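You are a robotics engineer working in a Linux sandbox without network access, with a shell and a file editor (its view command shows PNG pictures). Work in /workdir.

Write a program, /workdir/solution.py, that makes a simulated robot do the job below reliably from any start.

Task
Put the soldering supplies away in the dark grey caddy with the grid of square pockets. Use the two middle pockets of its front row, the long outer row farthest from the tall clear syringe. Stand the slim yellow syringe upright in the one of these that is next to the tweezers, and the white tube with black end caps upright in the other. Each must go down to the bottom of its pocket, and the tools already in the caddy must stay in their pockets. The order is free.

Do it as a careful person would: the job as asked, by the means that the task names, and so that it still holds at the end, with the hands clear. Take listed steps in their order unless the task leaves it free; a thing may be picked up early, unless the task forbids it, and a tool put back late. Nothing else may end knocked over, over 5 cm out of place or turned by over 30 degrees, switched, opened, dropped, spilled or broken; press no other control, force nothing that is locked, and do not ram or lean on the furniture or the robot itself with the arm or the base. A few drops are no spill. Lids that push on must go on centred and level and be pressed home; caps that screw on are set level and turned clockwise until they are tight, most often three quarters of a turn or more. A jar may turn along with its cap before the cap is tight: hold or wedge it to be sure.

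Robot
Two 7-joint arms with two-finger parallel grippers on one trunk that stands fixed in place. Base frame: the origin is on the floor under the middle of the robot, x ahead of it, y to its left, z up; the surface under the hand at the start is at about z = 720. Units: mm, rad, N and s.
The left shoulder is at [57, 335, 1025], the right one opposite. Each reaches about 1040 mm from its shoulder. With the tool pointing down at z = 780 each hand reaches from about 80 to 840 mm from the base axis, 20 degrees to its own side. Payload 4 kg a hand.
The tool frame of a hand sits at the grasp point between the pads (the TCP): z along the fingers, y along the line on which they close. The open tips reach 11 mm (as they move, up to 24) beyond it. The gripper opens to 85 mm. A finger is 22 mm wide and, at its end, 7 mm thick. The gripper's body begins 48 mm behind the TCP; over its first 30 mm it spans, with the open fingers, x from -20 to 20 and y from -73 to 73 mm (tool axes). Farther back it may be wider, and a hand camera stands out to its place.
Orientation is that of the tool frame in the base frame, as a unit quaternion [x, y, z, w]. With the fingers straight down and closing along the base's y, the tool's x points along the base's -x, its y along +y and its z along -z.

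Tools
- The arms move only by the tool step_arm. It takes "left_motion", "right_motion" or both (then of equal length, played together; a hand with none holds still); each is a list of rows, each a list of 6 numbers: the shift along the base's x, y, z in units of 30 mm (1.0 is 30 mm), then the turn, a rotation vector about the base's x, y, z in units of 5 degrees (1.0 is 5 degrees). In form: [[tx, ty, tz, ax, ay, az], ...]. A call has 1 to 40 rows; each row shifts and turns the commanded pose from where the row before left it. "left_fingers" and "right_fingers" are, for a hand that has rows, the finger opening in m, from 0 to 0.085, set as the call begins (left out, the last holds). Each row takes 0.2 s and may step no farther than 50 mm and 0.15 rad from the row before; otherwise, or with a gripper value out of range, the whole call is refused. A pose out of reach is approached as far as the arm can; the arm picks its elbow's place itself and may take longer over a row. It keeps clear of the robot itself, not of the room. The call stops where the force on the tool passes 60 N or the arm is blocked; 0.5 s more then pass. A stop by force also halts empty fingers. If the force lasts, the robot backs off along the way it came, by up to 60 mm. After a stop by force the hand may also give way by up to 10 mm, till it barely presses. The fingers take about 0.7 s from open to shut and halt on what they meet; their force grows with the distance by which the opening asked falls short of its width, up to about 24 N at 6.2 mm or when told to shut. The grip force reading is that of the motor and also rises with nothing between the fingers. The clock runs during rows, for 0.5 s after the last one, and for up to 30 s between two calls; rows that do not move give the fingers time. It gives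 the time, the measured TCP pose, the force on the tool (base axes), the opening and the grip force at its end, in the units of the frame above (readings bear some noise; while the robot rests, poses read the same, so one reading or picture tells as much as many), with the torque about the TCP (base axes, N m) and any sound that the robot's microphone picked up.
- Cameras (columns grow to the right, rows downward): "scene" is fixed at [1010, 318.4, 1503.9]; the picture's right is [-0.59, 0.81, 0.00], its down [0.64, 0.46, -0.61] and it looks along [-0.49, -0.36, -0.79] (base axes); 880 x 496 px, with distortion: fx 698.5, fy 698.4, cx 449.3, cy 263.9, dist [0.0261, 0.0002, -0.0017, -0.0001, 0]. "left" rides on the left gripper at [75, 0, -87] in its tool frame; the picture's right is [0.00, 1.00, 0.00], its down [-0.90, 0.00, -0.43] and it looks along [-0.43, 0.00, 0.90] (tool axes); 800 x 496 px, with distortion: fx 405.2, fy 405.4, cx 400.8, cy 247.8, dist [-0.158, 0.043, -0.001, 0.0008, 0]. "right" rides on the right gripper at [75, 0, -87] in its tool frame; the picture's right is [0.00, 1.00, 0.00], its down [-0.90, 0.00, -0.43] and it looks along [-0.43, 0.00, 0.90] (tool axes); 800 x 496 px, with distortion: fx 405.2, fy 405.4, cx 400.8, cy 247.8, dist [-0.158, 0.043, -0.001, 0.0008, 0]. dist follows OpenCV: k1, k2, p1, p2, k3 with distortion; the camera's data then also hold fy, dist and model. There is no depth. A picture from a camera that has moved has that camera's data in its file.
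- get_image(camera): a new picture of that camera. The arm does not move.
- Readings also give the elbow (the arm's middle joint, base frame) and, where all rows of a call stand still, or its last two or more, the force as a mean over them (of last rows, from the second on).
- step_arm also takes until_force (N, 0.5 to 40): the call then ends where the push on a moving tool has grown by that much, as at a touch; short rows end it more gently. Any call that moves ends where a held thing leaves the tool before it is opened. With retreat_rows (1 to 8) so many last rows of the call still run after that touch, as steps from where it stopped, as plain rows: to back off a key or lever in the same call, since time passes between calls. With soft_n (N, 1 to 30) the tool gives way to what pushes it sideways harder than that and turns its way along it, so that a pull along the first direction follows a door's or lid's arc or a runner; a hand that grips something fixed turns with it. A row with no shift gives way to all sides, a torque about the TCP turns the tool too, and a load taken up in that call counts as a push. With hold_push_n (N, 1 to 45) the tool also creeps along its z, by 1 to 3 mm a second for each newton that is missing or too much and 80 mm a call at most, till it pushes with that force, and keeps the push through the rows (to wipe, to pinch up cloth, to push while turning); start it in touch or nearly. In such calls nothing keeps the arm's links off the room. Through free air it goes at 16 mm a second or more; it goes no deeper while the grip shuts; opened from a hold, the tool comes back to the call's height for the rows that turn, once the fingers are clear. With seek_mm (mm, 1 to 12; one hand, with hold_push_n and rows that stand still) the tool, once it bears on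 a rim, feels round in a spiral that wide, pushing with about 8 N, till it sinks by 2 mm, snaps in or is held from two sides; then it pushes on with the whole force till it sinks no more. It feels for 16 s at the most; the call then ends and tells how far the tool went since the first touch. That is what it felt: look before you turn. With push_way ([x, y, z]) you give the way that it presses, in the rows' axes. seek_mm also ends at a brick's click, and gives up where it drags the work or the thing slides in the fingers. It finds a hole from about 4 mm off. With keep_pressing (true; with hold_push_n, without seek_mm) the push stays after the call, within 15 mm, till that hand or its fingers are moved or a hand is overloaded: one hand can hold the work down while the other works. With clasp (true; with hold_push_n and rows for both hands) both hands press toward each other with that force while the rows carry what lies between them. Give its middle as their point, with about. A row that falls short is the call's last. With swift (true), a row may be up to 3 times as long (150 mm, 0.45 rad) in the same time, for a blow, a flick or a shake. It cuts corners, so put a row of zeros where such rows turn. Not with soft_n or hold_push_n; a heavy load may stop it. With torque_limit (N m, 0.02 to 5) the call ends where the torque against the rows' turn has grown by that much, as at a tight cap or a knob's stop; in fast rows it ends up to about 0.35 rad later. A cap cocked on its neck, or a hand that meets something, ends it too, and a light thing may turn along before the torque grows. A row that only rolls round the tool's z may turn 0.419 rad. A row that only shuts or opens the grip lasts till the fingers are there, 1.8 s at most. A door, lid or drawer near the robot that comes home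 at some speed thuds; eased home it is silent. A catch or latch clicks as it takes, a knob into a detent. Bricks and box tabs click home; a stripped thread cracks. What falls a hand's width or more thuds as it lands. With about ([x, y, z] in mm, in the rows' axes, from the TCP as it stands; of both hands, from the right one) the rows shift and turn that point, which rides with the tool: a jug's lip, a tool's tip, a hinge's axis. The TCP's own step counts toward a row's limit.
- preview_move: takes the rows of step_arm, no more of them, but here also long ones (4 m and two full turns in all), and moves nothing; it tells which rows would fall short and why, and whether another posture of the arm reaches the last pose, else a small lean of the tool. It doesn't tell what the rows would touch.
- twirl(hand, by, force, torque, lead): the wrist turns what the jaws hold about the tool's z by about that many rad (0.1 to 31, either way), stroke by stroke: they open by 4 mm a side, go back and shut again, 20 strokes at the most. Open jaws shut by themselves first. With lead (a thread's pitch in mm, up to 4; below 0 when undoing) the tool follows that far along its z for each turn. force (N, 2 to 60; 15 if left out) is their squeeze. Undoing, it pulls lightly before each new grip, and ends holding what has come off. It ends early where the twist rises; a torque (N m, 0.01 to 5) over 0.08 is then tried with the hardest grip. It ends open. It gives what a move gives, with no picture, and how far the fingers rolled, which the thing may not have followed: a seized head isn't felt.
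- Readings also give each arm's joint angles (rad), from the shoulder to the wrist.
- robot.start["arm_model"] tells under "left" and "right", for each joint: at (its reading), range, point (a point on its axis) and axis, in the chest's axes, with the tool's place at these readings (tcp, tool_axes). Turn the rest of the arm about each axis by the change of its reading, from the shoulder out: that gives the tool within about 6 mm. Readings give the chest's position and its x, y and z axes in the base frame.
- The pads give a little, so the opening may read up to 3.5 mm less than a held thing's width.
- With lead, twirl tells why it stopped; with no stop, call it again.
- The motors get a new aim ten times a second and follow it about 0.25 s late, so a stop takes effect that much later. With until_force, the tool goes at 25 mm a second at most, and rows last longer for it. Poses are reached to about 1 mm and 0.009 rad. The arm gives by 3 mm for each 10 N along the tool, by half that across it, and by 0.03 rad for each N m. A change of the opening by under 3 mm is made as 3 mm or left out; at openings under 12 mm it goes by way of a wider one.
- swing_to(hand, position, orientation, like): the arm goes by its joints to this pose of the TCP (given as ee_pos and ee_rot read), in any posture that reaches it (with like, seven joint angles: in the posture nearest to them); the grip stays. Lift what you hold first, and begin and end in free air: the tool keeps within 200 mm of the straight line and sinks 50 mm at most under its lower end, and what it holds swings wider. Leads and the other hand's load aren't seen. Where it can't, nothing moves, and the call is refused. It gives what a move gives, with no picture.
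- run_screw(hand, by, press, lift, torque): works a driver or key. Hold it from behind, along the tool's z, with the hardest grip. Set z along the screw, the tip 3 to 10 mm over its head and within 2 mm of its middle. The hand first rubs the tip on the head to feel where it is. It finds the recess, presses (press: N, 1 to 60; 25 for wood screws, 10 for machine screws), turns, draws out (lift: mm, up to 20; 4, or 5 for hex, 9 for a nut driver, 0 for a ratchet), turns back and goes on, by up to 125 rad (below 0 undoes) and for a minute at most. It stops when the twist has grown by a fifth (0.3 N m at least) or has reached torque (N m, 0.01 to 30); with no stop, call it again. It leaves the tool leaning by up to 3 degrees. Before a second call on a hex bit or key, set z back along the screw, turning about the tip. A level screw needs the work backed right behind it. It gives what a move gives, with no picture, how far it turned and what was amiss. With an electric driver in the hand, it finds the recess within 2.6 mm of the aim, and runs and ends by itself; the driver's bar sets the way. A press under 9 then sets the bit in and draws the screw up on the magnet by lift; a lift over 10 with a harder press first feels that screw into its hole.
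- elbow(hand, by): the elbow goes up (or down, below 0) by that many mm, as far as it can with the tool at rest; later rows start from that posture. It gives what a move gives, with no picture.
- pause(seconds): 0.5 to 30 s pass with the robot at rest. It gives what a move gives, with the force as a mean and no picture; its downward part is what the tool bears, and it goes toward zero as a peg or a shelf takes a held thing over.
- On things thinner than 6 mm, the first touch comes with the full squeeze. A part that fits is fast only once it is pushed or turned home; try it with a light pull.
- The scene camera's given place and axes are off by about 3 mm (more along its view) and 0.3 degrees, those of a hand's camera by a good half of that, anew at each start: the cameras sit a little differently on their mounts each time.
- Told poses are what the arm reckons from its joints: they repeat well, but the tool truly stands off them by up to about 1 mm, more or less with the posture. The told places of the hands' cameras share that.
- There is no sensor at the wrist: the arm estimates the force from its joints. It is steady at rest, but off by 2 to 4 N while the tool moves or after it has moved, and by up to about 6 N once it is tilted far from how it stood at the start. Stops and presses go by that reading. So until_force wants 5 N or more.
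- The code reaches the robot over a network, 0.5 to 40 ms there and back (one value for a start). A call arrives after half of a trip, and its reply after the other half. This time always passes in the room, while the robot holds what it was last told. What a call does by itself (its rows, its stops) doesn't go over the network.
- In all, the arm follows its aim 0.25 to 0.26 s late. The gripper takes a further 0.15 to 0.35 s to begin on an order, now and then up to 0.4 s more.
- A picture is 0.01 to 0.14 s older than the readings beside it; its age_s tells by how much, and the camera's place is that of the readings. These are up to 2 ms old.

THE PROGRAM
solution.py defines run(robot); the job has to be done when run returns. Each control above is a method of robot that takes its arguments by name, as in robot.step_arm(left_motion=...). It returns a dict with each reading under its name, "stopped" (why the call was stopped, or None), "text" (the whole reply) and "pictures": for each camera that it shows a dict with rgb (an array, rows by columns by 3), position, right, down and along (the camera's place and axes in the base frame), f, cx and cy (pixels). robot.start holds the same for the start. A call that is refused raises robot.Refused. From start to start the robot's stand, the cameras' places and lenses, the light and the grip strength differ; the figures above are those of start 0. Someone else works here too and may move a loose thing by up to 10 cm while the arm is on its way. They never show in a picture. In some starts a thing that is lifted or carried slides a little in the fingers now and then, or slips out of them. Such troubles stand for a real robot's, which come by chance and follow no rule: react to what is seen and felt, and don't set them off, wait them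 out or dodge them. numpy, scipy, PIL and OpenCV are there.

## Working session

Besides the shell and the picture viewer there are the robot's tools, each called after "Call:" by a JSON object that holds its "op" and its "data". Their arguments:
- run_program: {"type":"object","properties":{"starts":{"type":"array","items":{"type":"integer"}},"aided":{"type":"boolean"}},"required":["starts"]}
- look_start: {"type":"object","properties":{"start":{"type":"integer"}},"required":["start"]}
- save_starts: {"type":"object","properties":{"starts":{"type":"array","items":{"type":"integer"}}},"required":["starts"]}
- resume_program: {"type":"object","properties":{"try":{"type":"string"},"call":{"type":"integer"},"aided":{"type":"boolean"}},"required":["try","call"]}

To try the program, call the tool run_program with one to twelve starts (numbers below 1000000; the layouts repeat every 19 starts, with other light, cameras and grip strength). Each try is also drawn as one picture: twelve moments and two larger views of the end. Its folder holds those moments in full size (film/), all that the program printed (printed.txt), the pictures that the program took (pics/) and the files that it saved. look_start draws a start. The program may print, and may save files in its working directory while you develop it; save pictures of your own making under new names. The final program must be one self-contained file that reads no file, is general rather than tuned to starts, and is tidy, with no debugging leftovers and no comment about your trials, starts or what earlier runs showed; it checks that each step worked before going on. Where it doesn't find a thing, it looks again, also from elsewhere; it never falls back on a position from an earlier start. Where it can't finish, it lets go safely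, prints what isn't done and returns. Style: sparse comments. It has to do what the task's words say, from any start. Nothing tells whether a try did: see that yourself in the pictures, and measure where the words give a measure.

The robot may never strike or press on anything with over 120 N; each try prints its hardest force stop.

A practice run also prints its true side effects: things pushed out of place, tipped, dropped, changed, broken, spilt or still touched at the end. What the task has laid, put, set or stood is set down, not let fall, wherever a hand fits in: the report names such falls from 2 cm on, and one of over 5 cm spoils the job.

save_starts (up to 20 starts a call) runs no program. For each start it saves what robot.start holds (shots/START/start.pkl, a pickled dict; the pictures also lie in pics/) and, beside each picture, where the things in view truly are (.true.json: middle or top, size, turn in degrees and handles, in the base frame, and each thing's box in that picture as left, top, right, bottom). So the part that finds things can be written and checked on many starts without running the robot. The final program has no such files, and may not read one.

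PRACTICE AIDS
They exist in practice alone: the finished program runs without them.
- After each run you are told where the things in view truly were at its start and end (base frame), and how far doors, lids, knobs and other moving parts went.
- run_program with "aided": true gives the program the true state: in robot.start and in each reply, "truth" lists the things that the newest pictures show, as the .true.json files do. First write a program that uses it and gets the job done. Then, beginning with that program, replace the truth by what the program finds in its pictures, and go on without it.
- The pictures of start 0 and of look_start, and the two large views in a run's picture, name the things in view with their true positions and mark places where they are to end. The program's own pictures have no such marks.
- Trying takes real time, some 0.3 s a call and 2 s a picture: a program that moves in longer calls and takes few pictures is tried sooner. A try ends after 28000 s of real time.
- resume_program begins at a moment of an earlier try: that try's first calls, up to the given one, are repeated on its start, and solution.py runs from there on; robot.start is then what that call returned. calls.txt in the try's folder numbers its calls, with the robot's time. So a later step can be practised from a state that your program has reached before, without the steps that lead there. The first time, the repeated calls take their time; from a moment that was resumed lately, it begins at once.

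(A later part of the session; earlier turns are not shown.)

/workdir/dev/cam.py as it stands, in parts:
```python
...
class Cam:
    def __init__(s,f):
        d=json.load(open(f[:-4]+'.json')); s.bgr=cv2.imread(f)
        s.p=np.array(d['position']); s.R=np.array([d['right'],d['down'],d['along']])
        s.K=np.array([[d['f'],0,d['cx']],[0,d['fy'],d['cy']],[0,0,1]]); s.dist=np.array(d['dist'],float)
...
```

View /workdir/my/z.png

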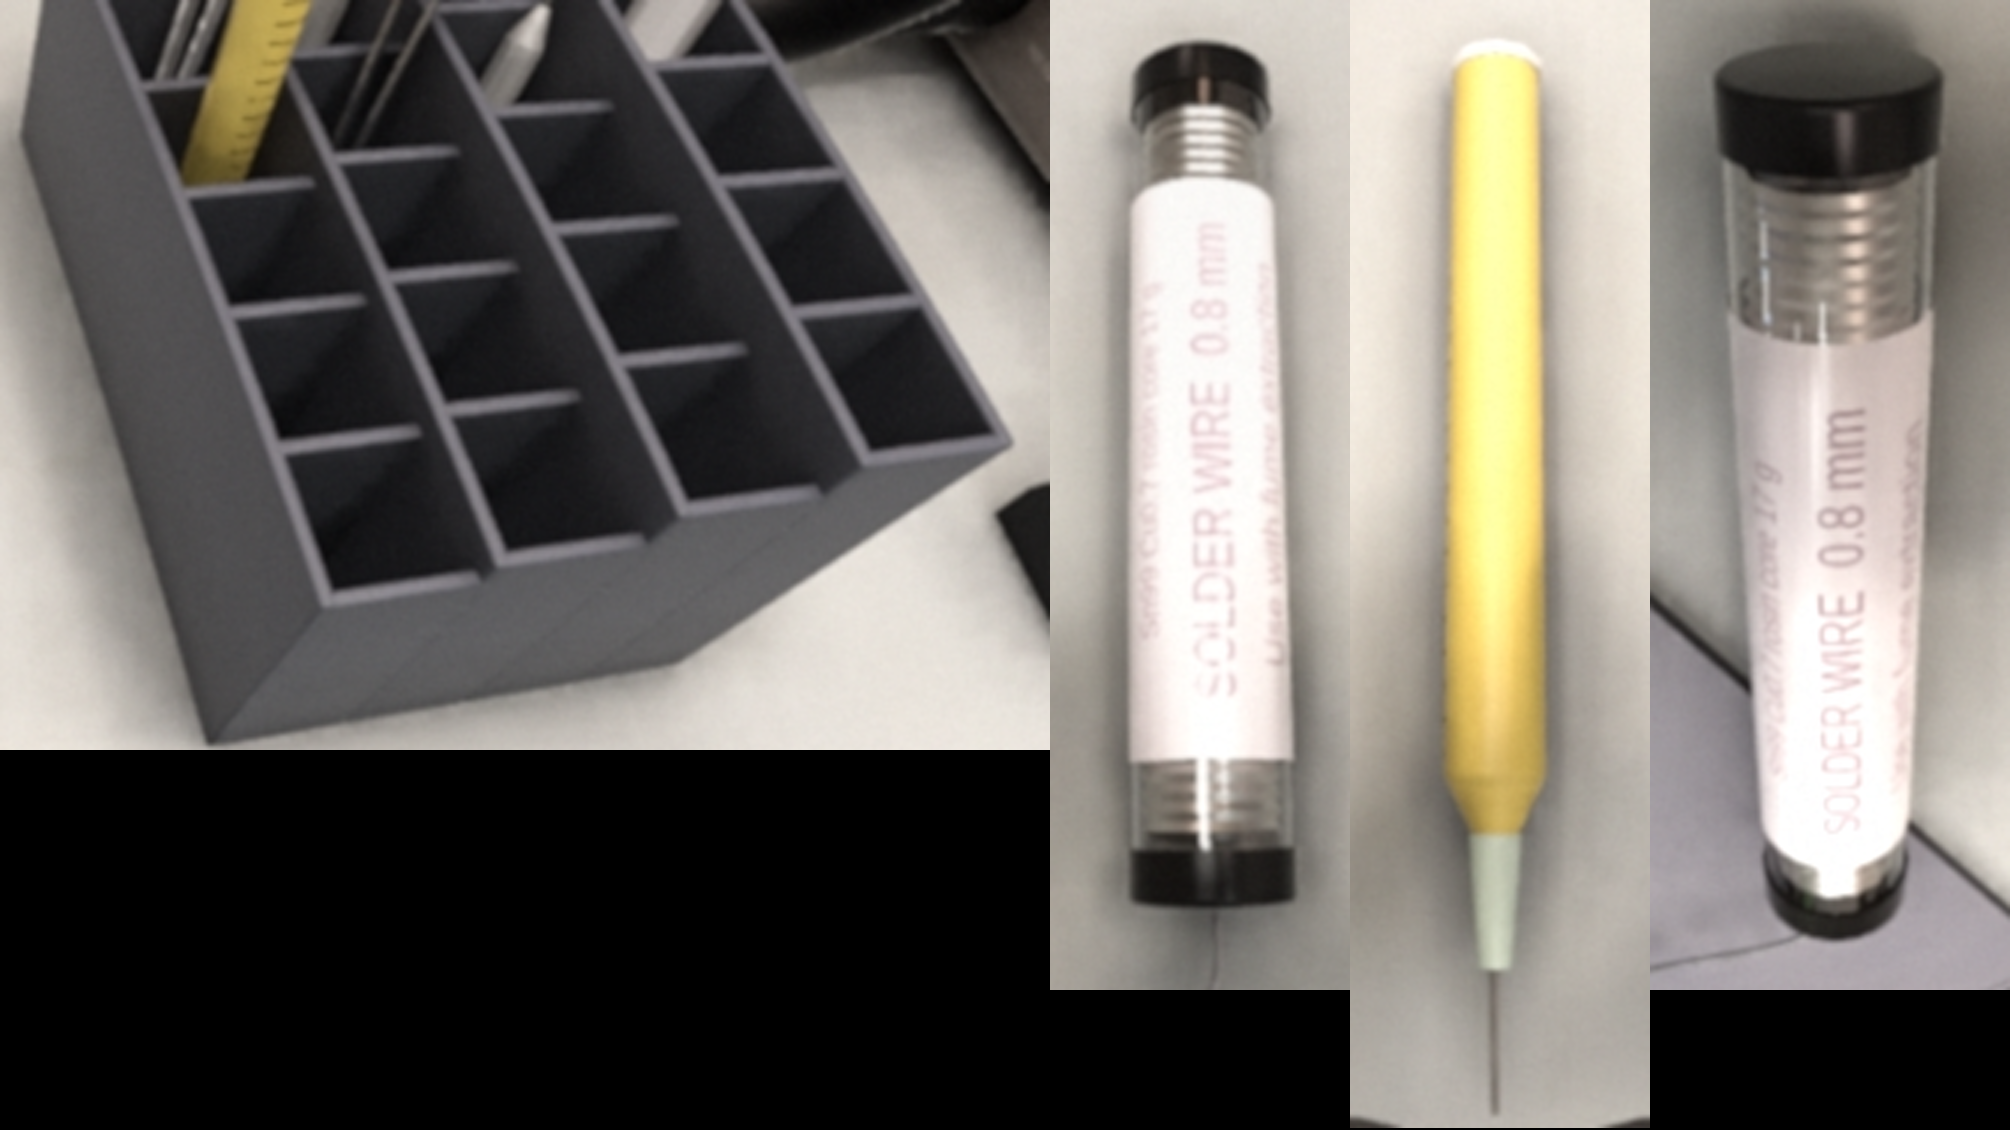

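```bash
mkdir -p /workdir/src && cd /workdir && cat > src/a_see.py <<'E'
"""Stands the flux syringe and the solder tube in the two middle front pockets of the caddy.

Lengths are in mm and angles in degrees, in the base frame unless said otherwise.
"""
from dataclasses import dataclass

import cv2
import numpy as np
from scipy.spatial.transform import Rotation

UP = np.array([0.0, 0.0, 1.0])
BENCH_Z = 720.0
SEARCH_X = (440.0, 1010.0)
SEARCH_Y = (-480.0, 480.0)

STEP, RIDGE, YELLOW, ANY = range(4)


def unit(v):
    return v / np.linalg.norm(v, axis=-1, keepdims=True)


def level(heading):
    return np.array([np.cos(np.radians(heading)), np.sin(np.radians(heading)), 0.0])


def heading_of(v):
    return float(np.degrees(np.arctan2(v[1], v[0])))


def wrap(angle):
    return (angle + 180.0) % 360.0 - 180.0


def level_axes(heading):
    return np.array([level(heading), level(heading + 90), UP])


def ramp(value, low, high):
    return np.clip((value - low) / (high - low), 0, 1).astype(np.float32)


# ---------------------------------------------------------------- pictures

class View:
    """A picture with its camera; hand is (TCP, tool axes, opening) for a hand camera."""

    def __init__(self, picture, hand=None):
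        self.eye = np.array(picture["position"], float)
        self.axes = np.array([picture[k] for k in ("right", "down", "along")], float)
        self.focal = np.array([picture["f"], picture.get("fy", picture["f"])])
        self.centre = np.array([picture["cx"], picture["cy"]])
        self.dist = np.array(picture.get("dist", np.zeros(5)), float)
        rgb = cv2.GaussianBlur(np.asarray(picture["rgb"], np.float32), (0, 0), 0.7)
        sparse = rgb[::4, ::4].reshape(-1, 3)
        low, high = np.percentile(sparse.sum(1), [70, 95])
        light = sparse[(sparse.sum(1) >= low) & (sparse.sum(1) <= high)]
        self.rgb = rgb / np.maximum(np.median(light, axis=0), 1)
        self.grey = self.rgb.mean(2)
        red, green, blue = self.rgb.transpose(2, 0, 1)
        yellow = (np.minimum(red, green) - blue - np.abs(red - green) / 2) / (self.rgb.max(2) + 0.1)
        dark = ramp(self.grey, 0.6, 0.42)
        self.maps = {"yellow": ramp(yellow, 0.1, 0.22), "plain": ramp(yellow, 0.18, 0.06),
                     "dark": dark, "light": 1 - dark,
                     "black": ramp(self.grey, 0.5, 0.25), "white": ramp(self.grey, 0.5, 0.85)}
        self.free = np.ones(self.grey.shape, np.float32)
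        if hand is not None:
            tcp, axes, opening = hand
            inner = opening / 2 - 1
            parts = ([(12, inner, inner + 10, 24), (13, inner, inner + 28, -22)],
                     [(19, inner - 6, inner + 36, -8), (20, 10, 75, -55)])
            for side in (-1, 1):
                for part in parts:
                    corners = [(sign * x, side * y, z) for x, *ys, z in part for y in ys for sign in (-1, 1)]
                    self.hide(tcp + np.array(corners) @ axes.T)

    def project(self, points):
        local = (np.asarray(points) - self.eye) @ self.axes.T
        depth = np.maximum(local[..., 2], 1.0)
        x, y = np.clip(local[..., 0] / depth, -3, 3), np.clip(local[..., 1] / depth, -3, 3)
        k1, k2, p1, p2, k3 = self.dist
        r2 = np.minimum(x * x + y * y, 3.0)
        gain = 1 + r2 * (k1 + r2 * (k2 + r2 * k3))
        bent = [x * gain + 2 * p1 * x * y + p2 * (r2 + 2 * x * x), y * gain + p1 * (r2 + 2 * y * y) + 2 * p2 * x * y]
        return np.stack(bent, -1) * self.focal + self.centre

    def hide(self, points):
        cv2.fillConvexPoly(self.free, cv2.convexHull(self.project(points).astype(np.int32)), 0)

    def shows(self, points):
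        return sample(self.free, self.project(points)[None])[0] > 0.99

    def read(self, name, points):
        return sample(self.maps[name], self.project(points)[None])[0]


def sample(image, pixels):
    return cv2.remap(image, pixels.astype(np.float32), None, cv2.INTER_LINEAR)


def search_bench(view, probes, headings, cell, count):
    """Best (x, y, heading) on the bench for groups of probes (map name, least value, points at one height)."""
    xs, ys = np.arange(*SEARCH_X, cell), np.arange(*SEARCH_Y, cell)
    pad = int(max(np.linalg.norm(points[:, :2], axis=1).max() for *_, points in probes) / cell) + 2
    grid = np.stack(np.meshgrid(xs[0] + cell * np.arange(-pad, len(xs) + pad),
                                ys[0] + cell * np.arange(-pad, len(ys) + pad), BENCH_Z, indexing="ij"), -1)[:, :, 0]
    layers = []
    for name, _, points in probes:
        pixels = view.project(grid + points[0, 2] * UP)
        free = sample(view.free, pixels)
        layers.append(sample(view.maps[name], pixels) * free + 0.3 * (1 - free))
    scores = np.ones((len(headings), len(xs), len(ys)), np.float32)
    for score, heading in zip(scores, headings):
        for layer, (_, least, points) in zip(layers, probes):
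            shifts = np.rint(points @ level_axes(heading) / cell).astype(int) + pad
            mean = sum(layer[i:i + len(xs), j:j + len(ys)] for i, j, _ in shifts) / len(shifts)
            score *= least + (1 - least) * mean
    found = []
    for _ in range(count):
        k, i, j = np.unravel_index(scores.argmax(), scores.shape)
        if scores[k, i, j] < 0.2:
            break
        reach = int(14 / cell)
        around = np.ix_(np.abs(wrap(headings - headings[k])) < 16,
                        np.abs(np.arange(len(xs)) - i) <= reach, np.abs(np.arange(len(ys)) - j) <= reach)
        weight = np.maximum(scores[around] - 0.9 * scores[k, i, j], 0)
        turn, x, y = ((weight * values[index]).sum() / weight.sum()
                      for values, index in zip((wrap(headings - headings[k]), xs, ys), around))
        found.append(np.array([x, y, headings[k] + turn]))
        scores[around] = 0
    return found


def edge(kind, points, along, across):
    """Rows of a contour: place, direction, the way to the brighter (or yellower) side, kind."""
    points = np.atleast_2d(points)
    return np.hstack([points, np.broadcast_to(along, points.shape), np.broadcast_to(across, points.shape),
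                      np.full((len(points), 1), kind)])


def match_edges(view, contour, span):
    """For each contour point: the best edge pixel within span of it, the normal, and how clear the edge is."""
    points, along, across, kind = contour[:, :3], contour[:, 3:6], contour[:, 6:9], contour[:, 9].astype(int)
    pixels = view.project(points)
    tangent = unit(view.project(points + along) - pixels + 1e-9)
    normal = tangent[:, ::-1] * [1, -1]
    normal *= np.where(((view.project(points + across) - pixels) * normal).sum(1) < 0, -1, 1)[:, None]
    offsets = np.arange(-span - 5, span + 6)
    lines = pixels[:, None] + offsets[:, None] * normal[:, None]
    rgb = sum(sample(view.rgb, lines + k * tangent[:, None]) for k in (-2, -1, 0, 1, 2)) / 5
    grey = rgb.mean(2)
    slope = np.gradient(rgb, axis=1)
    ridge = grey - (np.roll(grey, 3, 1) + np.roll(grey, -3, 1)) / 2
    ridge = cv2.blur(ridge, (3, 1)) * (grey > np.maximum(np.roll(grey, 4, 1), np.roll(grey, -4, 1)) - 0.01)
    answers = np.stack([slope.mean(2), ridge / 2, slope @ [0.5, 0.5, -1], np.sqrt((slope ** 2).mean(2))])
    rows = np.arange(len(points))
    answer = answers[kind, rows]
    peak = (answer >= np.roll(answer, 1, 1)) & (answer > np.roll(answer, -1, 1)) & (np.abs(offsets) <= span)
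    clear = ramp(answer / (grey + 0.2), 0.012, 0.04) * peak
    best = (clear * np.sqrt(np.abs(answer)) * np.exp(-0.7 * (offsets / span) ** 2)).argmax(1).clip(1, len(offsets) - 2)
    before, at, after = (answer[rows, best + k] for k in (-1, 0, 1))
    shift = offsets[best] + np.clip((after - before) / (2 * (2 * at - before - after) + 1e-9), -0.5, 0.5)
    return pixels + shift[:, None] * normal, normal, clear[rows, best] * view.shows(points)


def fit_contour(view, contour_at, guess, spread, spans=(10, 6, 4, 3)):
    """Fits the parameters of contour_at to the picture; also gives the shares of it that match and that show."""
    guess, spread = np.array(guess, float), np.array(spread, float)
    values = guess.copy()
    for span in spans:
        target, normal, clear = match_edges(view, contour_at(values), span)

        def miss(trial):
            return ((view.project(contour_at(trial)[:, :3]) - target) * normal).sum(1)

        error = miss(values)
        slopes = np.column_stack([(miss(values + step) - error) / 0.05 for step in 0.05 * np.eye(len(values))])
        change = np.zeros(len(values))
        for scale in np.geomspace(span, span / 5, 5):
            weighted = slopes.T * clear / (1 + ((error + slopes @ change) / scale) ** 2) ** 2
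            change = -np.linalg.solve(weighted @ slopes + np.diag(spread ** -2),
                                      weighted @ error + (values - guess) / spread ** 2)
        values += change
    shown = view.shows(contour_at(values)[:, :3])
    matched = (clear * (np.abs(miss(values)) < 1.6))[shown].sum() / max(shown.sum(), 1)
    return values, matched, shown.mean()


# ---------------------------------------------------------------- the caddy

@dataclass
class Caddy:
    """Own axes: from the front row to the back, to the left, up; the origin is under its middle."""
    origin: np.ndarray
    heading: float

    PITCH = 31.0
    HALF_DEPTH = 63.5
    HALF_WIDTH = 94.5
    RIMS = (73.0, 82.0, 91.0, 100.0)
    FLOOR = 4.0

    def to_base(self, local):
        return self.origin + np.asarray(local, float) @ level_axes(self.heading)

    def to_local(self, points):
        return (points - self.origin) @ level_axes(self.heading).T

    def mouth(self, row, column):
        return self.to_base([(row - 1.5) * self.PITCH, (column - 2.5) * self.PITCH, self.RIMS[row]])

    def local_contour(self, eye):
        back, left, up = np.eye(3)
        eye = self.to_local(eye)
        parts = []
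        for wall in range(5):
            points = [((wall - 2) * self.PITCH, (column - 2.5) * self.PITCH + d, self.RIMS[min(wall, 3)])
                      for column in range(6) for d in (-7, 7)]
            parts.append(edge(RIDGE, points, left, back))
        for row, rim in enumerate(self.RIMS):
            points = [((row - 1.5) * self.PITCH + d, wall * self.PITCH, rim) for wall in range(-2, 3) for d in (-6, 4)]
            parts.append(edge(RIDGE, points, back, left))
        if eye[0] < -self.HALF_DEPTH:
            parts.append(edge(STEP, [(-self.HALF_DEPTH, y, 0) for y in np.linspace(-88, 88, 20)], left, -back))
        for side in (-1, 1):
            y = side * self.HALF_WIDTH
            facing = side * eye[1] > self.HALF_WIDTH
            points = [((row - 1.5) * self.PITCH + d, y, 0 if facing else self.RIMS[row])
                      for row in range(3) for d in (-9, -2, 5)]
            parts.append(edge(STEP, points, back, side * left))
            if facing != (eye[0] < -self.HALF_DEPTH):
                points = [(-self.HALF_DEPTH, y, z) for z in np.linspace(8, self.RIMS[0] - 6, 9)]
                parts.append(edge(STEP, points, up, side * left - back))
        return np.vstack(parts)

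    def refit(self, view, spans=(10, 6, 4, 3)):
        local = self.local_contour(view.eye)

        def contour_at(values):
            turned = (local[:, :9].reshape(-1, 3) @ level_axes(values[3])).reshape(-1, 9)
            turned[:, :3] += values[:3]
            return np.hstack([turned, local[:, 9:]])

        values, matched, shown = fit_contour(view, contour_at, [*self.origin, self.heading], [10, 10, 1, 5], spans)
        return Caddy(values[:3], values[3]), matched, shown


# ---------------------------------------------------------------- the two rods

@dataclass
class Pose:
    """Where a rod is: the middle of the end that it is to stand on, and the way to its other end."""
    foot: np.ndarray
    axis: np.ndarray

    def at(self, distance):
        return self.foot + np.multiply.outer(distance, self.axis)

    def facing(self, eye):
        toward = eye - self.at((eye - self.foot) @ self.axis)
        return unit(toward), unit(np.cross(self.axis, toward)), np.linalg.norm(toward)

    def flanks(self, eye, kind, start, end, count, inward=1):
        """Outline of the cone between two (distance from the foot, radius) pairs."""
        toward, aside, distance = self.facing(eye)
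        stations, radii = np.linspace(start, end, count).T
        lean = radii.mean() / max(distance, 30)
        parts = []
        for side in (-1, 1):
            out = side * aside * np.sqrt(1 - lean ** 2) + toward * lean
            points = self.at(stations) + radii[:, None] * out
            parts.append(edge(kind, points, unit(points[-1] - points[0]), -inward * out))
        return np.vstack(parts)

    def ring(self, eye, kind, station, radius, upward, far=False, count=7):
        """An arc of the ring at a station: the one that faces the eye, or the far one."""
        toward, aside, _ = self.facing(eye)
        toward = -toward if far else toward
        angles = np.linspace(-0.75, 0.75, count)[:, None]
        points = self.at(station) + radius * (np.cos(angles) * toward + np.sin(angles) * aside)
        return edge(kind, points, np.cos(angles) * aside - np.sin(angles) * toward, upward * self.axis)
E
cat > dev/data.py <<'E'
import pickle,glob,sys,numpy as np,cv2
sys.path.insert(0,'/workdir/src')
from scipy.spatial.transform import Rotation as Rot
RUNS=['009_start3']+['010_start%d'%i for i in (0,1,4,5,6,7,8,9,10,12)]
def load(r): return pickle.load(open('/workdir/runs/%s/log.pkl'%r,'rb'))
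def hand(e):
    r=e[3]; return np.array(r['right_ee_pos']),Rot.from_quat(r['right_ee_rot']).as_matrix(),r['right_gripper_width']
def truth(log,i,name):
    for j in list(range(i,-1,-1))+list(range(i,len(log))):
        for t in log[j][4]:
            if t['name']==name: return t
def draw(view,contours,k=1):
    im=np.clip(view.rgb[:,:,::-1]*200*(0.6+0.4*view.free[:,:,None]),0,255).astype(np.uint8)
    im=cv2.resize(im,None,fx=k,fy=k,interpolation=cv2.INTER_CUBIC)
    for c in contours:
        for p,kind in zip(view.project(c[:,:3]),c[:,9]):
            cv2.circle(im,tuple(int(round(v*16)) for v in (p+.5)*k-.5),20,[(0,0,255),(0,255,0),(255,0,0),(255,0,255)][int(kind)],-1,cv2.LINE_AA,4)
    return im
E
cat > dev/cal_caddy.py <<'E'
from data import *
from a_see import *
from scipy.optimize import least_squares
import time
# per view pose (6 dof) + shared dims
obs=[]
ims=[]
for r in RUNS:
    log=load(r)
    row=[]
    for i in (0,4,5,14,17,18,23):
        v=View(log[i][2],hand(log[i])); t=truth(log,i,'tweezer caddy')
        c=Caddy(np.array(t['centre'])-[0,0,50],t['yaw']+90)
        t0=time.time();f,m,s=c.refit(v)
        row.append('%s %.1f m%.2f'%((f.mouth(0,2.5)-c.mouth(0,2.5)).round(1),f.heading-c.heading,m))
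        loc=f.local_contour(v.eye); con=loc.copy(); con[:,:9]=(loc[:,:9].reshape(-1,3)@level_axes(f.heading)).reshape(-1,9); con[:,:3]+=f.origin
        obs.append((v,f,match_edges(v,con,4)))
        if r=='010_start4': ims.append(draw(v,[con]))
    print(r,' | '.join(row))
print(time.time()-t0)
cv2.imwrite('my/z.png',np.vstack([np.hstack(ims[:2]),np.hstack(ims[2:4])]))
def res(d,out=False):
    Caddy.HALF_DEPTH,Caddy.HALF_WIDTH=d[:2]; Caddy.RIMS=tuple(d[2:6])
    R=[]
    for v,f,(tg,n,cl) in obs:
        try:
            P=f.to_base(f.local_contour(v.eye)[:,:3])
            g=lambda q:((v.project(Rot.from_rotvec(q[3:]/200).apply(P-f.origin)+f.origin+q[:3])-tg)*n).sum(1)
            e=g(np.zeros(6))
        except ValueError: R.append(np.zeros(len(cl))); continue
        J=np.column_stack([(g(s)-e)/.01 for s in .01*np.eye(6)]); q=np.zeros(6)
        for k in range(4):
            w=cl/(1+((e+J@q)/1.)**2)**2; q=-np.linalg.solve((J.T*w)@J+np.diag([0,0,0,1,1,1]),(J.T*w)@e)
        R.append((e+J@q)*cl)
    return np.concatenate(R)
s=least_squares(res,[63.5,94.5,73,82,91,100],loss='cauchy',f_scale=.5,diff_step=1e-4)
print(s.x,np.median(np.abs(s.fun[s.fun!=0])))
E
python3 dev/cal_caddy.py
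```

```text
009_start3 [ 1.1  0.3 -0.3] -0.2 m0.88 | [ 1.1 -0.1 -0.8] -0.2 m0.62 | [ 0.9  0.5 -0.6] -0.5 m0.56 | [ 3.1 -0.6  0.2] -0.3 m0.76 | [ 1.  -0.2 -0.9] -0.3 m0.60 | [ 1.4  0.1 -0.8] -0.2 m0.56 | [ 1.  -1.1 -1.3] -0.3 m0.70
010_start0 [0.6 0.7 0.5] -0.1 m0.85 | [0.2 0.7 0.7] -0.0 m0.67 | [0.3 1.  0.6] -0.3 m0.58 | [ 0.6 -0.8 -0.4] -0.0 m0.66 | [0.2 0.9 1. ] -0.1 m0.61 | [0.4 0.8 0.7] -0.1 m0.56 | [0.5 0.8 0.4] -0.1 m0.80
010_start1 [-0.4  1.1  0. ] -0.0 m0.85 | [-0.1  1.6  0.1] 0.0 m0.64 | [-0.2  1.4 -0.4] -0.1 m0.59 | [ 0.7  0.3 -0.1] -0.0 m0.72 | [-0.2  1.3  0.2] 0.1 m0.63 | [ 0.2  1.  -0.1] 0.2 m0.56 | [ 0.5  1.6 -0.4] 0.1 m0.80
010_start4 [ 2.1 -0.1 -2.7] -0.0 m0.86 | [ 3.6 -0.3 -1.8] 0.1 m0.63 | [ 3.2  0.1 -1.8] -0.2 m0.56 | [ 0.8  2.1 -1.9] -0.0 m0.65 | [ 3.1 -0.2 -1.8] 0.0 m0.59 | [ 3.2 -0.2 -1.7] -0.1 m0.53 | [ 3.4 -0.1 -2.3] 0.0 m0.70
010_start5 [-2.3 -2.1  0.2] -0.1 m0.90 | [-2.4 -1.7 -0.7] -0.1 m0.63 | [-2.4 -1.3 -1.1] -0.5 m0.57 | [1.8 0.6 0.5] -0.0 m0.70 | [-2.7 -1.4 -0.9] -0.1 m0.59 | [-2.6 -1.2 -0.9] -0.4 m0.52 | [-2.4 -2.  -1.5] -0.1 m0.77
010_start6 [-0.2  0.4 -1.8] -0.2 m0.83 | [ 1.2  0.7 -1.6] 0.0 m0.62 | [ 1.1  0.7 -1.8] -0.1 m0.64 | [ 2.2  0.5 -0.9] -0.1 m0.66 | [ 1.1  0.7 -1.7] -0.0 m0.62 | [ 1.   0.7 -1.3] -0.1 m0.54 | [ 1.6  0.5 -1.9] -0.0 m0.77
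010_start7 [-1.1 -1.1  0.1] -0.2 m0.84 | [-1.4 -0.4 -1.1] -0.2 m0.63 | [-1.5  0.  -1.4] -0.4 m0.58 | [1.2 2.4 0.5] -0.0 m0.73 | [-1.3 -0.4 -1.3] -0.3 m0.62 | [-1.4 -0.3 -1.2] -0.2 m0.52 | [-1.  -0.4 -1.6] -0.3 m0.72
010_start8 [0.1 0.8 0.2] 0.1 m0.86 | [ 0.4  1.1 -0. ] 0.3 m0.63 | [ 0.2  0.9 -0.3] 0.1 m0.59 | [1.7 1.  0.2] 0.1 m0.71 | [ 0.3  1.1 -0. ] 0.2 m0.60 | [ 0.3  1.1 -0.1] 0.2 m0.57 | [ 0.7  1.5 -0.5] 0.2 m0.78
010_start9 [ 1.7 -0.6 -4. ] -0.4 m0.85 | [ 4.  -1.3 -3.5] -0.2 m0.63 | [ 3.4 -0.7 -3.3] -0.3 m0.57 | [ 2.1  1.7 -3.2] -0.3 m0.64 | [ 3.7 -1.2 -3.3] -0.3 m0.59 | [ 3.9 -0.7 -3. ] -0.2 m0.52 | [ 3.9 -1.4 -3.4] -0.2 m0.70
010_start10 [-1.4 -0.5 -0.5] -0.4 m0.86 | [-1.5 -0.7 -1.4] -0.4 m0.64 | [-1.4 -0.4 -1.7] -0.4 m0.59 | [ 1.8 -0.7 -0.5] -0.4 m0.78 | [-1.8 -1.  -1.3] -0.4 m0.58 | [-1.3 -0.6 -1.4] -0.4 m0.54 | [-1.  -1.3 -1.9] -0.5 m0.71
010_start12 [-1.9 -1.8  1.2] 0.1 m0.87 | [-2.9 -1.7  0.3] 0.0 m0.64 | [-2.7 -1.  -0.1] -0.1 m0.63 | [-1.5 -0.6  0.4] 0.1 m0.79 | [-2.5 -1.6  0. ] 0.0 m0.62 | [-3.  -1.1  0.2] 0.0 m0.59 | [-2.  -2.  -0.7] -0.0 m0.83
0.006285667419433594
[63.63440194 93.94859171 72.77486241 78.73468001 88.64235504 98.69764055] 0.09492641209974262
```

View /workdir/my/z.png

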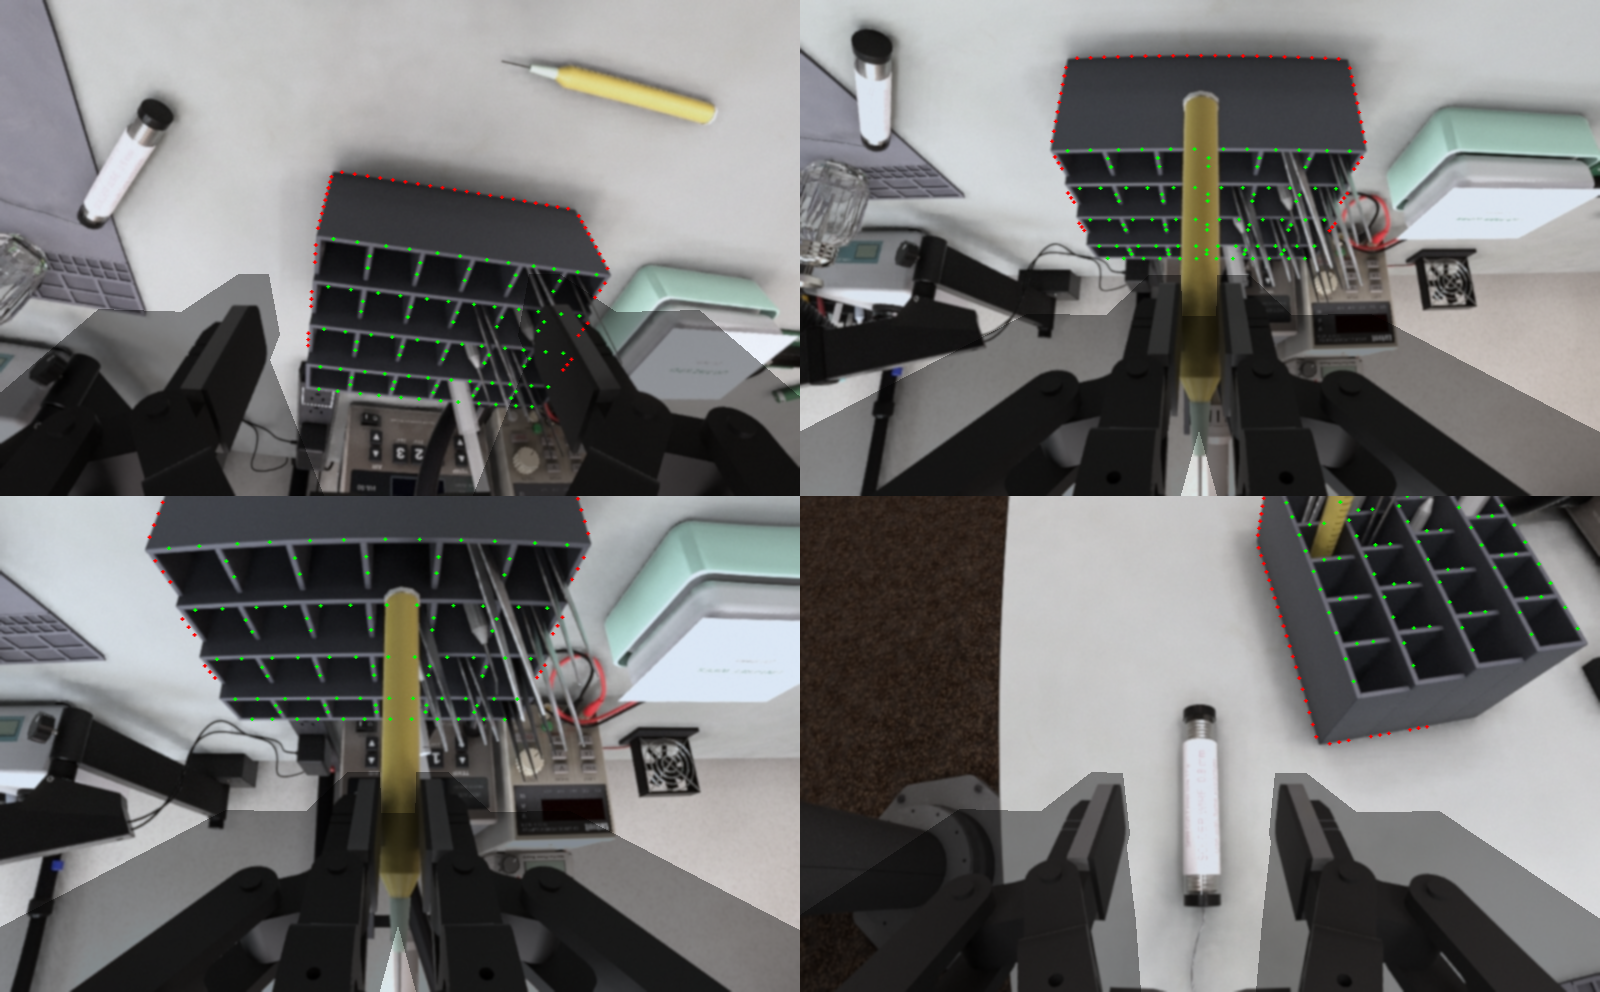

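```bash
cd /workdir && python3 - <<'E'
s=open('src/a_see.py').read()
old=s[s.index("            inner = opening / 2 - 1"):s.index("            for side in (-1, 1):\n                for part")]
new='''            pad = opening / 2
            parts = ([(11, pad, pad + 10, 24), (12, pad, pad + 22, -22)],
                     [(12, pad + 2, pad + 22, -20), (20, 0.55 * pad, pad + 30, -56)],
                     [(5, pad + 8, pad + 38, -12), (8, pad + 8, pad + 65, -56)])
'''
s=s.replace(old,new).replace("RIMS = (73.0, 82.0, 91.0, 100.0)","RIMS = (73.0, 79.0, 89.0, 99.0)").replace("HALF_WIDTH = 94.5","HALF_WIDTH = 94.2")
open('src/a_see.py','w').write(s)
E
cat > dev/cal2.py <<'E'
from data import *
from a_see import *
from scipy.optimize import least_squares
obs=[]
for k,r in enumerate(RUNS):
    log=load(r)
    for i in (0,1,4,5,8,14,17,18,21,23):
        v=View(log[i][2],hand(log[i])); t=truth(log,i,'tweezer caddy')
        c=Caddy(np.array(t['centre'])-[0,0,50],t['yaw']+90)
        f,m,s=c.refit(v)
        loc=f.local_contour(v.eye); con=loc.copy(); con[:,:9]=(loc[:,:9].reshape(-1,3)@level_axes(f.heading)).reshape(-1,9); con[:,:3]+=f.origin
        obs.append((k,v,c,f,match_edges(v,con,4),v.eye.copy(),v.axes.copy()))
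        if k==0: print(i,round(m,2),round(s,2))
def res(d):
    Caddy.HALF_DEPTH,Caddy.HALF_WIDTH=d[:2]; Caddy.RIMS=tuple(d[2:6]); Caddy.PITCH=d[6]
    R=[]
    for k,v,c,f,(tg,n,cl),eye,axes in obs:
        m=d[9+6*k:15+6*k]
        P=c.to_base(f.local_contour(eye)[:,:3])+[d[7],d[8],0]
        v.eye=eye+m[:3]@axes; v.axes=Rot.from_rotvec(np.radians(m[3:])).as_matrix()@axes
        if len(P)!=len(tg): R.append(0*cl); continue
        R.append(((v.project(P)-tg)*n).sum(1)*cl)
    return np.concatenate(R)
s=least_squares(res,[63.5,94.2,73,79,89,99,31,0,0]+[0]*6*len(RUNS),loss='cauchy',f_scale=1,max_nfev=40)
np.set_printoptions(precision=2,suppress=True)
print(s.x[:9],np.median(np.abs(s.fun[s.fun!=0]))); print(s.x[9:].reshape(-1,6))
pickle.dump(dict(zip(RUNS,s.x[9:].reshape(-1,6))),open('dev/mounts.pkl','wb'))
E
python3 dev/cal2.py
```

```text
0 0.95 0.9
1 0.98 0.26
4 0.79 1.0
5 0.87 0.8
8 0.81 0.76
14 0.92 0.76
17 0.73 1.0
18 0.79 0.79
21 0.78 0.8
23 0.85 1.0
[63.75 94.26 73.08 79.07 89.03 99.28 31.12  0.92 -0.4 ] 0.3117334934794357
[[-1.08 -0.89  0.47  0.21 -0.21  0.03]
 [-0.91 -1.3   1.11  0.1   0.01  0.03]
 [-1.22 -0.16  1.09  0.04  0.1  -0.07]
 [-0.15 -0.13 -2.6   0.14  0.01 -0.11]
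 [ 1.19  0.44  3.23  0.26 -0.03  0.01]
 [-0.85  0.82 -0.52  0.07  0.    0.06]
 [-0.33  1.58  2.27 -0.   -0.13  0.08]
 [-0.98  0.08  0.74 -0.03  0.12 -0.13]
 [ 0.51  0.88 -3.59  0.19 -0.07  0.11]
 [ 0.3   1.2   2.07  0.13 -0.13  0.26]
 [-0.41  0.54  3.83  0.03 -0.3  -0.08]]
```

```bash
cd /workdir && sed -i 's/PITCH = 31.0/PITCH = 31.1/' src/a_see.py && cat >> src/a_see.py <<'E'


class Syringe:
    name = "yellow syringe"
    length = 152.0
    radius = 7.0
    D = [6.6, 2.5, 108, 117, 3.6, 134, 7.0, 1.7]

    @classmethod
    def contour(cls, pose, eye, eye_station, held):
        r, s0, s1, s2, r2, s3, rc, r3 = cls.D
        return np.vstack([
            pose.flanks(eye, YELLOW, (7, r), (70 if held else 102, r), 14),
            pose.flanks(eye, YELLOW, (s1 * .7 + s2 * .3, r * .7 + r2 * .3), (s1 * .3 + s2 * .7, r * .3 + r2 * .7), 3),
            pose.ring(eye, YELLOW, s0, r, 1),
            pose.ring(eye, YELLOW, s2, r2, -1, count=5),
            pose.ring(eye, ANY, s3, r3, -1, count=3)])


class Tube:
    name = "white tube"
    length = 123.0
    radius = 11.0
    D = [10.6, 25, 107, 116, 123, 11, 7]

    @classmethod
    def contour(cls, pose, eye, eye_station, held):
        r, s0, s1, s2, s3, rc, c0 = cls.D
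        parts = [pose.flanks(eye, ANY, (29, r), (72 if held else 100, r), 10),
                 pose.ring(eye, ANY, s0, r, 1),
                 pose.ring(eye, ANY, s1, r, -1),
                 pose.ring(eye, STEP, 0, rc, -1, far=eye_station < 0),
                 pose.ring(eye, STEP, s3, rc, 1, far=eye_station > cls.length),
                 pose.flanks(eye, STEP, (2, rc), (5, rc), 2, inward=-1),
                 pose.flanks(eye, STEP, (118, rc), (121, rc), 2, inward=-1)]
        return np.vstack(parts)
E
cat > dev/cal_rod.py <<'E'
from data import *
from a_see import *
from scipy.optimize import least_squares
np.set_printoptions(precision=2,suppress=True,linewidth=200)
M=pickle.load(open('dev/mounts.pkl','rb'))
def mk(q): return Pose(q[:3],level(q[3])*np.cos(np.radians(q[4]))+UP*np.sin(np.radians(q[4])))
ims=[]
for cls,name,idx in ((Syringe,'flux syringe',(0,1,2,3)),(Tube,'solder wire tube',(13,14,15,16))):
  for rep in range(2):
    obs=[];Q=[]
    for k,r in enumerate(RUNS):
        log=load(r); t=truth(log,idx[2],name); h=t['yaw']-90 if cls is Syringe else -100
        q0=np.r_[np.array(t['centre'])-level(h)*cls.length/2,h,0]; q0[2]=720+cls.radius; Q.append(q0)
        for i in idx[:3]:
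            v=View(log[i][2],hand(log[i])); m=M[r]
            v.eye=v.eye+m[:3]@v.axes; v.axes=Rot.from_rotvec(np.radians(m[3:])).as_matrix()@v.axes
            es=(v.eye-q0[:3])@level(h)
            f=lambda q,v=v,es=es,i=i:cls.contour(mk(q),v.eye,es,i==idx[3])
            q,mt,sh=fit_contour(v,f,q0,[5,5,.1,5,.1])
            obs.append((k,v,f,match_edges(v,f(q),4)))
            if rep and k==3:
                print(i,q-q0,mt,sh)
                if i==idx[2]: ims.append(draw(v,[f(q)],3)[300:,1020:1380])
    n=len(cls.D); D0=np.array(cls.D,float)
    def res(d):
        cls.D=d[:n]; R=[(d[:n]-D0)*.1]
        for k,v,f,(tg,nn,cl) in obs:
            dq=d[n+3*k:n+3*k+3]
            R.append(((v.project(f(Q[k]+[dq[0],dq[1],0,dq[2],0])[:,:3])-tg)*nn).sum(1)*cl)
        R.append(d[n:]*.1)
        return np.concatenate(R)
    s=least_squares(res,np.r_[D0,[0]*3*len(RUNS)],loss='cauchy',f_scale=1,max_nfev=30)
    cls.D=s.x[:n]
    print(cls.D,np.median(np.abs(s.fun[s.fun!=0])),s.x[n:].reshape(-1,3).mean(0))
cv2.imwrite('my/z.png',np.hstack(ims))
E
python3 dev/cal_rod.py
```

```text
[  6.52   4.1  111.66 118.56   2.96 135.54   7.     1.42] 0.38458908815699067 [ 0.45  1.64 -0.05]
0 [ 0.51  1.83  0.01 -0.01 -0.01] 1.0 1.0
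1 [-0.06  2.34  0.01  0.02  0.  ] 1.0 1.0
2 [0.2  2.1  0.01 0.01 0.01] 1.0 1.0
[  6.52   4.69 111.76 119.18   2.92 136.13   7.     1.41] 0.382760721332121 [ 0.45  2.24 -0.04]
[ 10.83  23.66 105.28 116.   122.86  10.78   7.  ] 0.2908643175160366 [-0.56 -0.2   0.77]
13 [-0.02  0.92  0.04  0.83  0.07] 0.9724459648132324 1.0
14 [-0.67  0.77  0.    0.89  0.  ] 1.0 1.0
15 [-0.43  0.68 -0.01  0.9   0.  ] 1.0 1.0
[ 10.83  23.63 105.08 116.   122.84  10.78   7.  ] 0.2715000923594143 [-0.57 -0.23  0.77]
```

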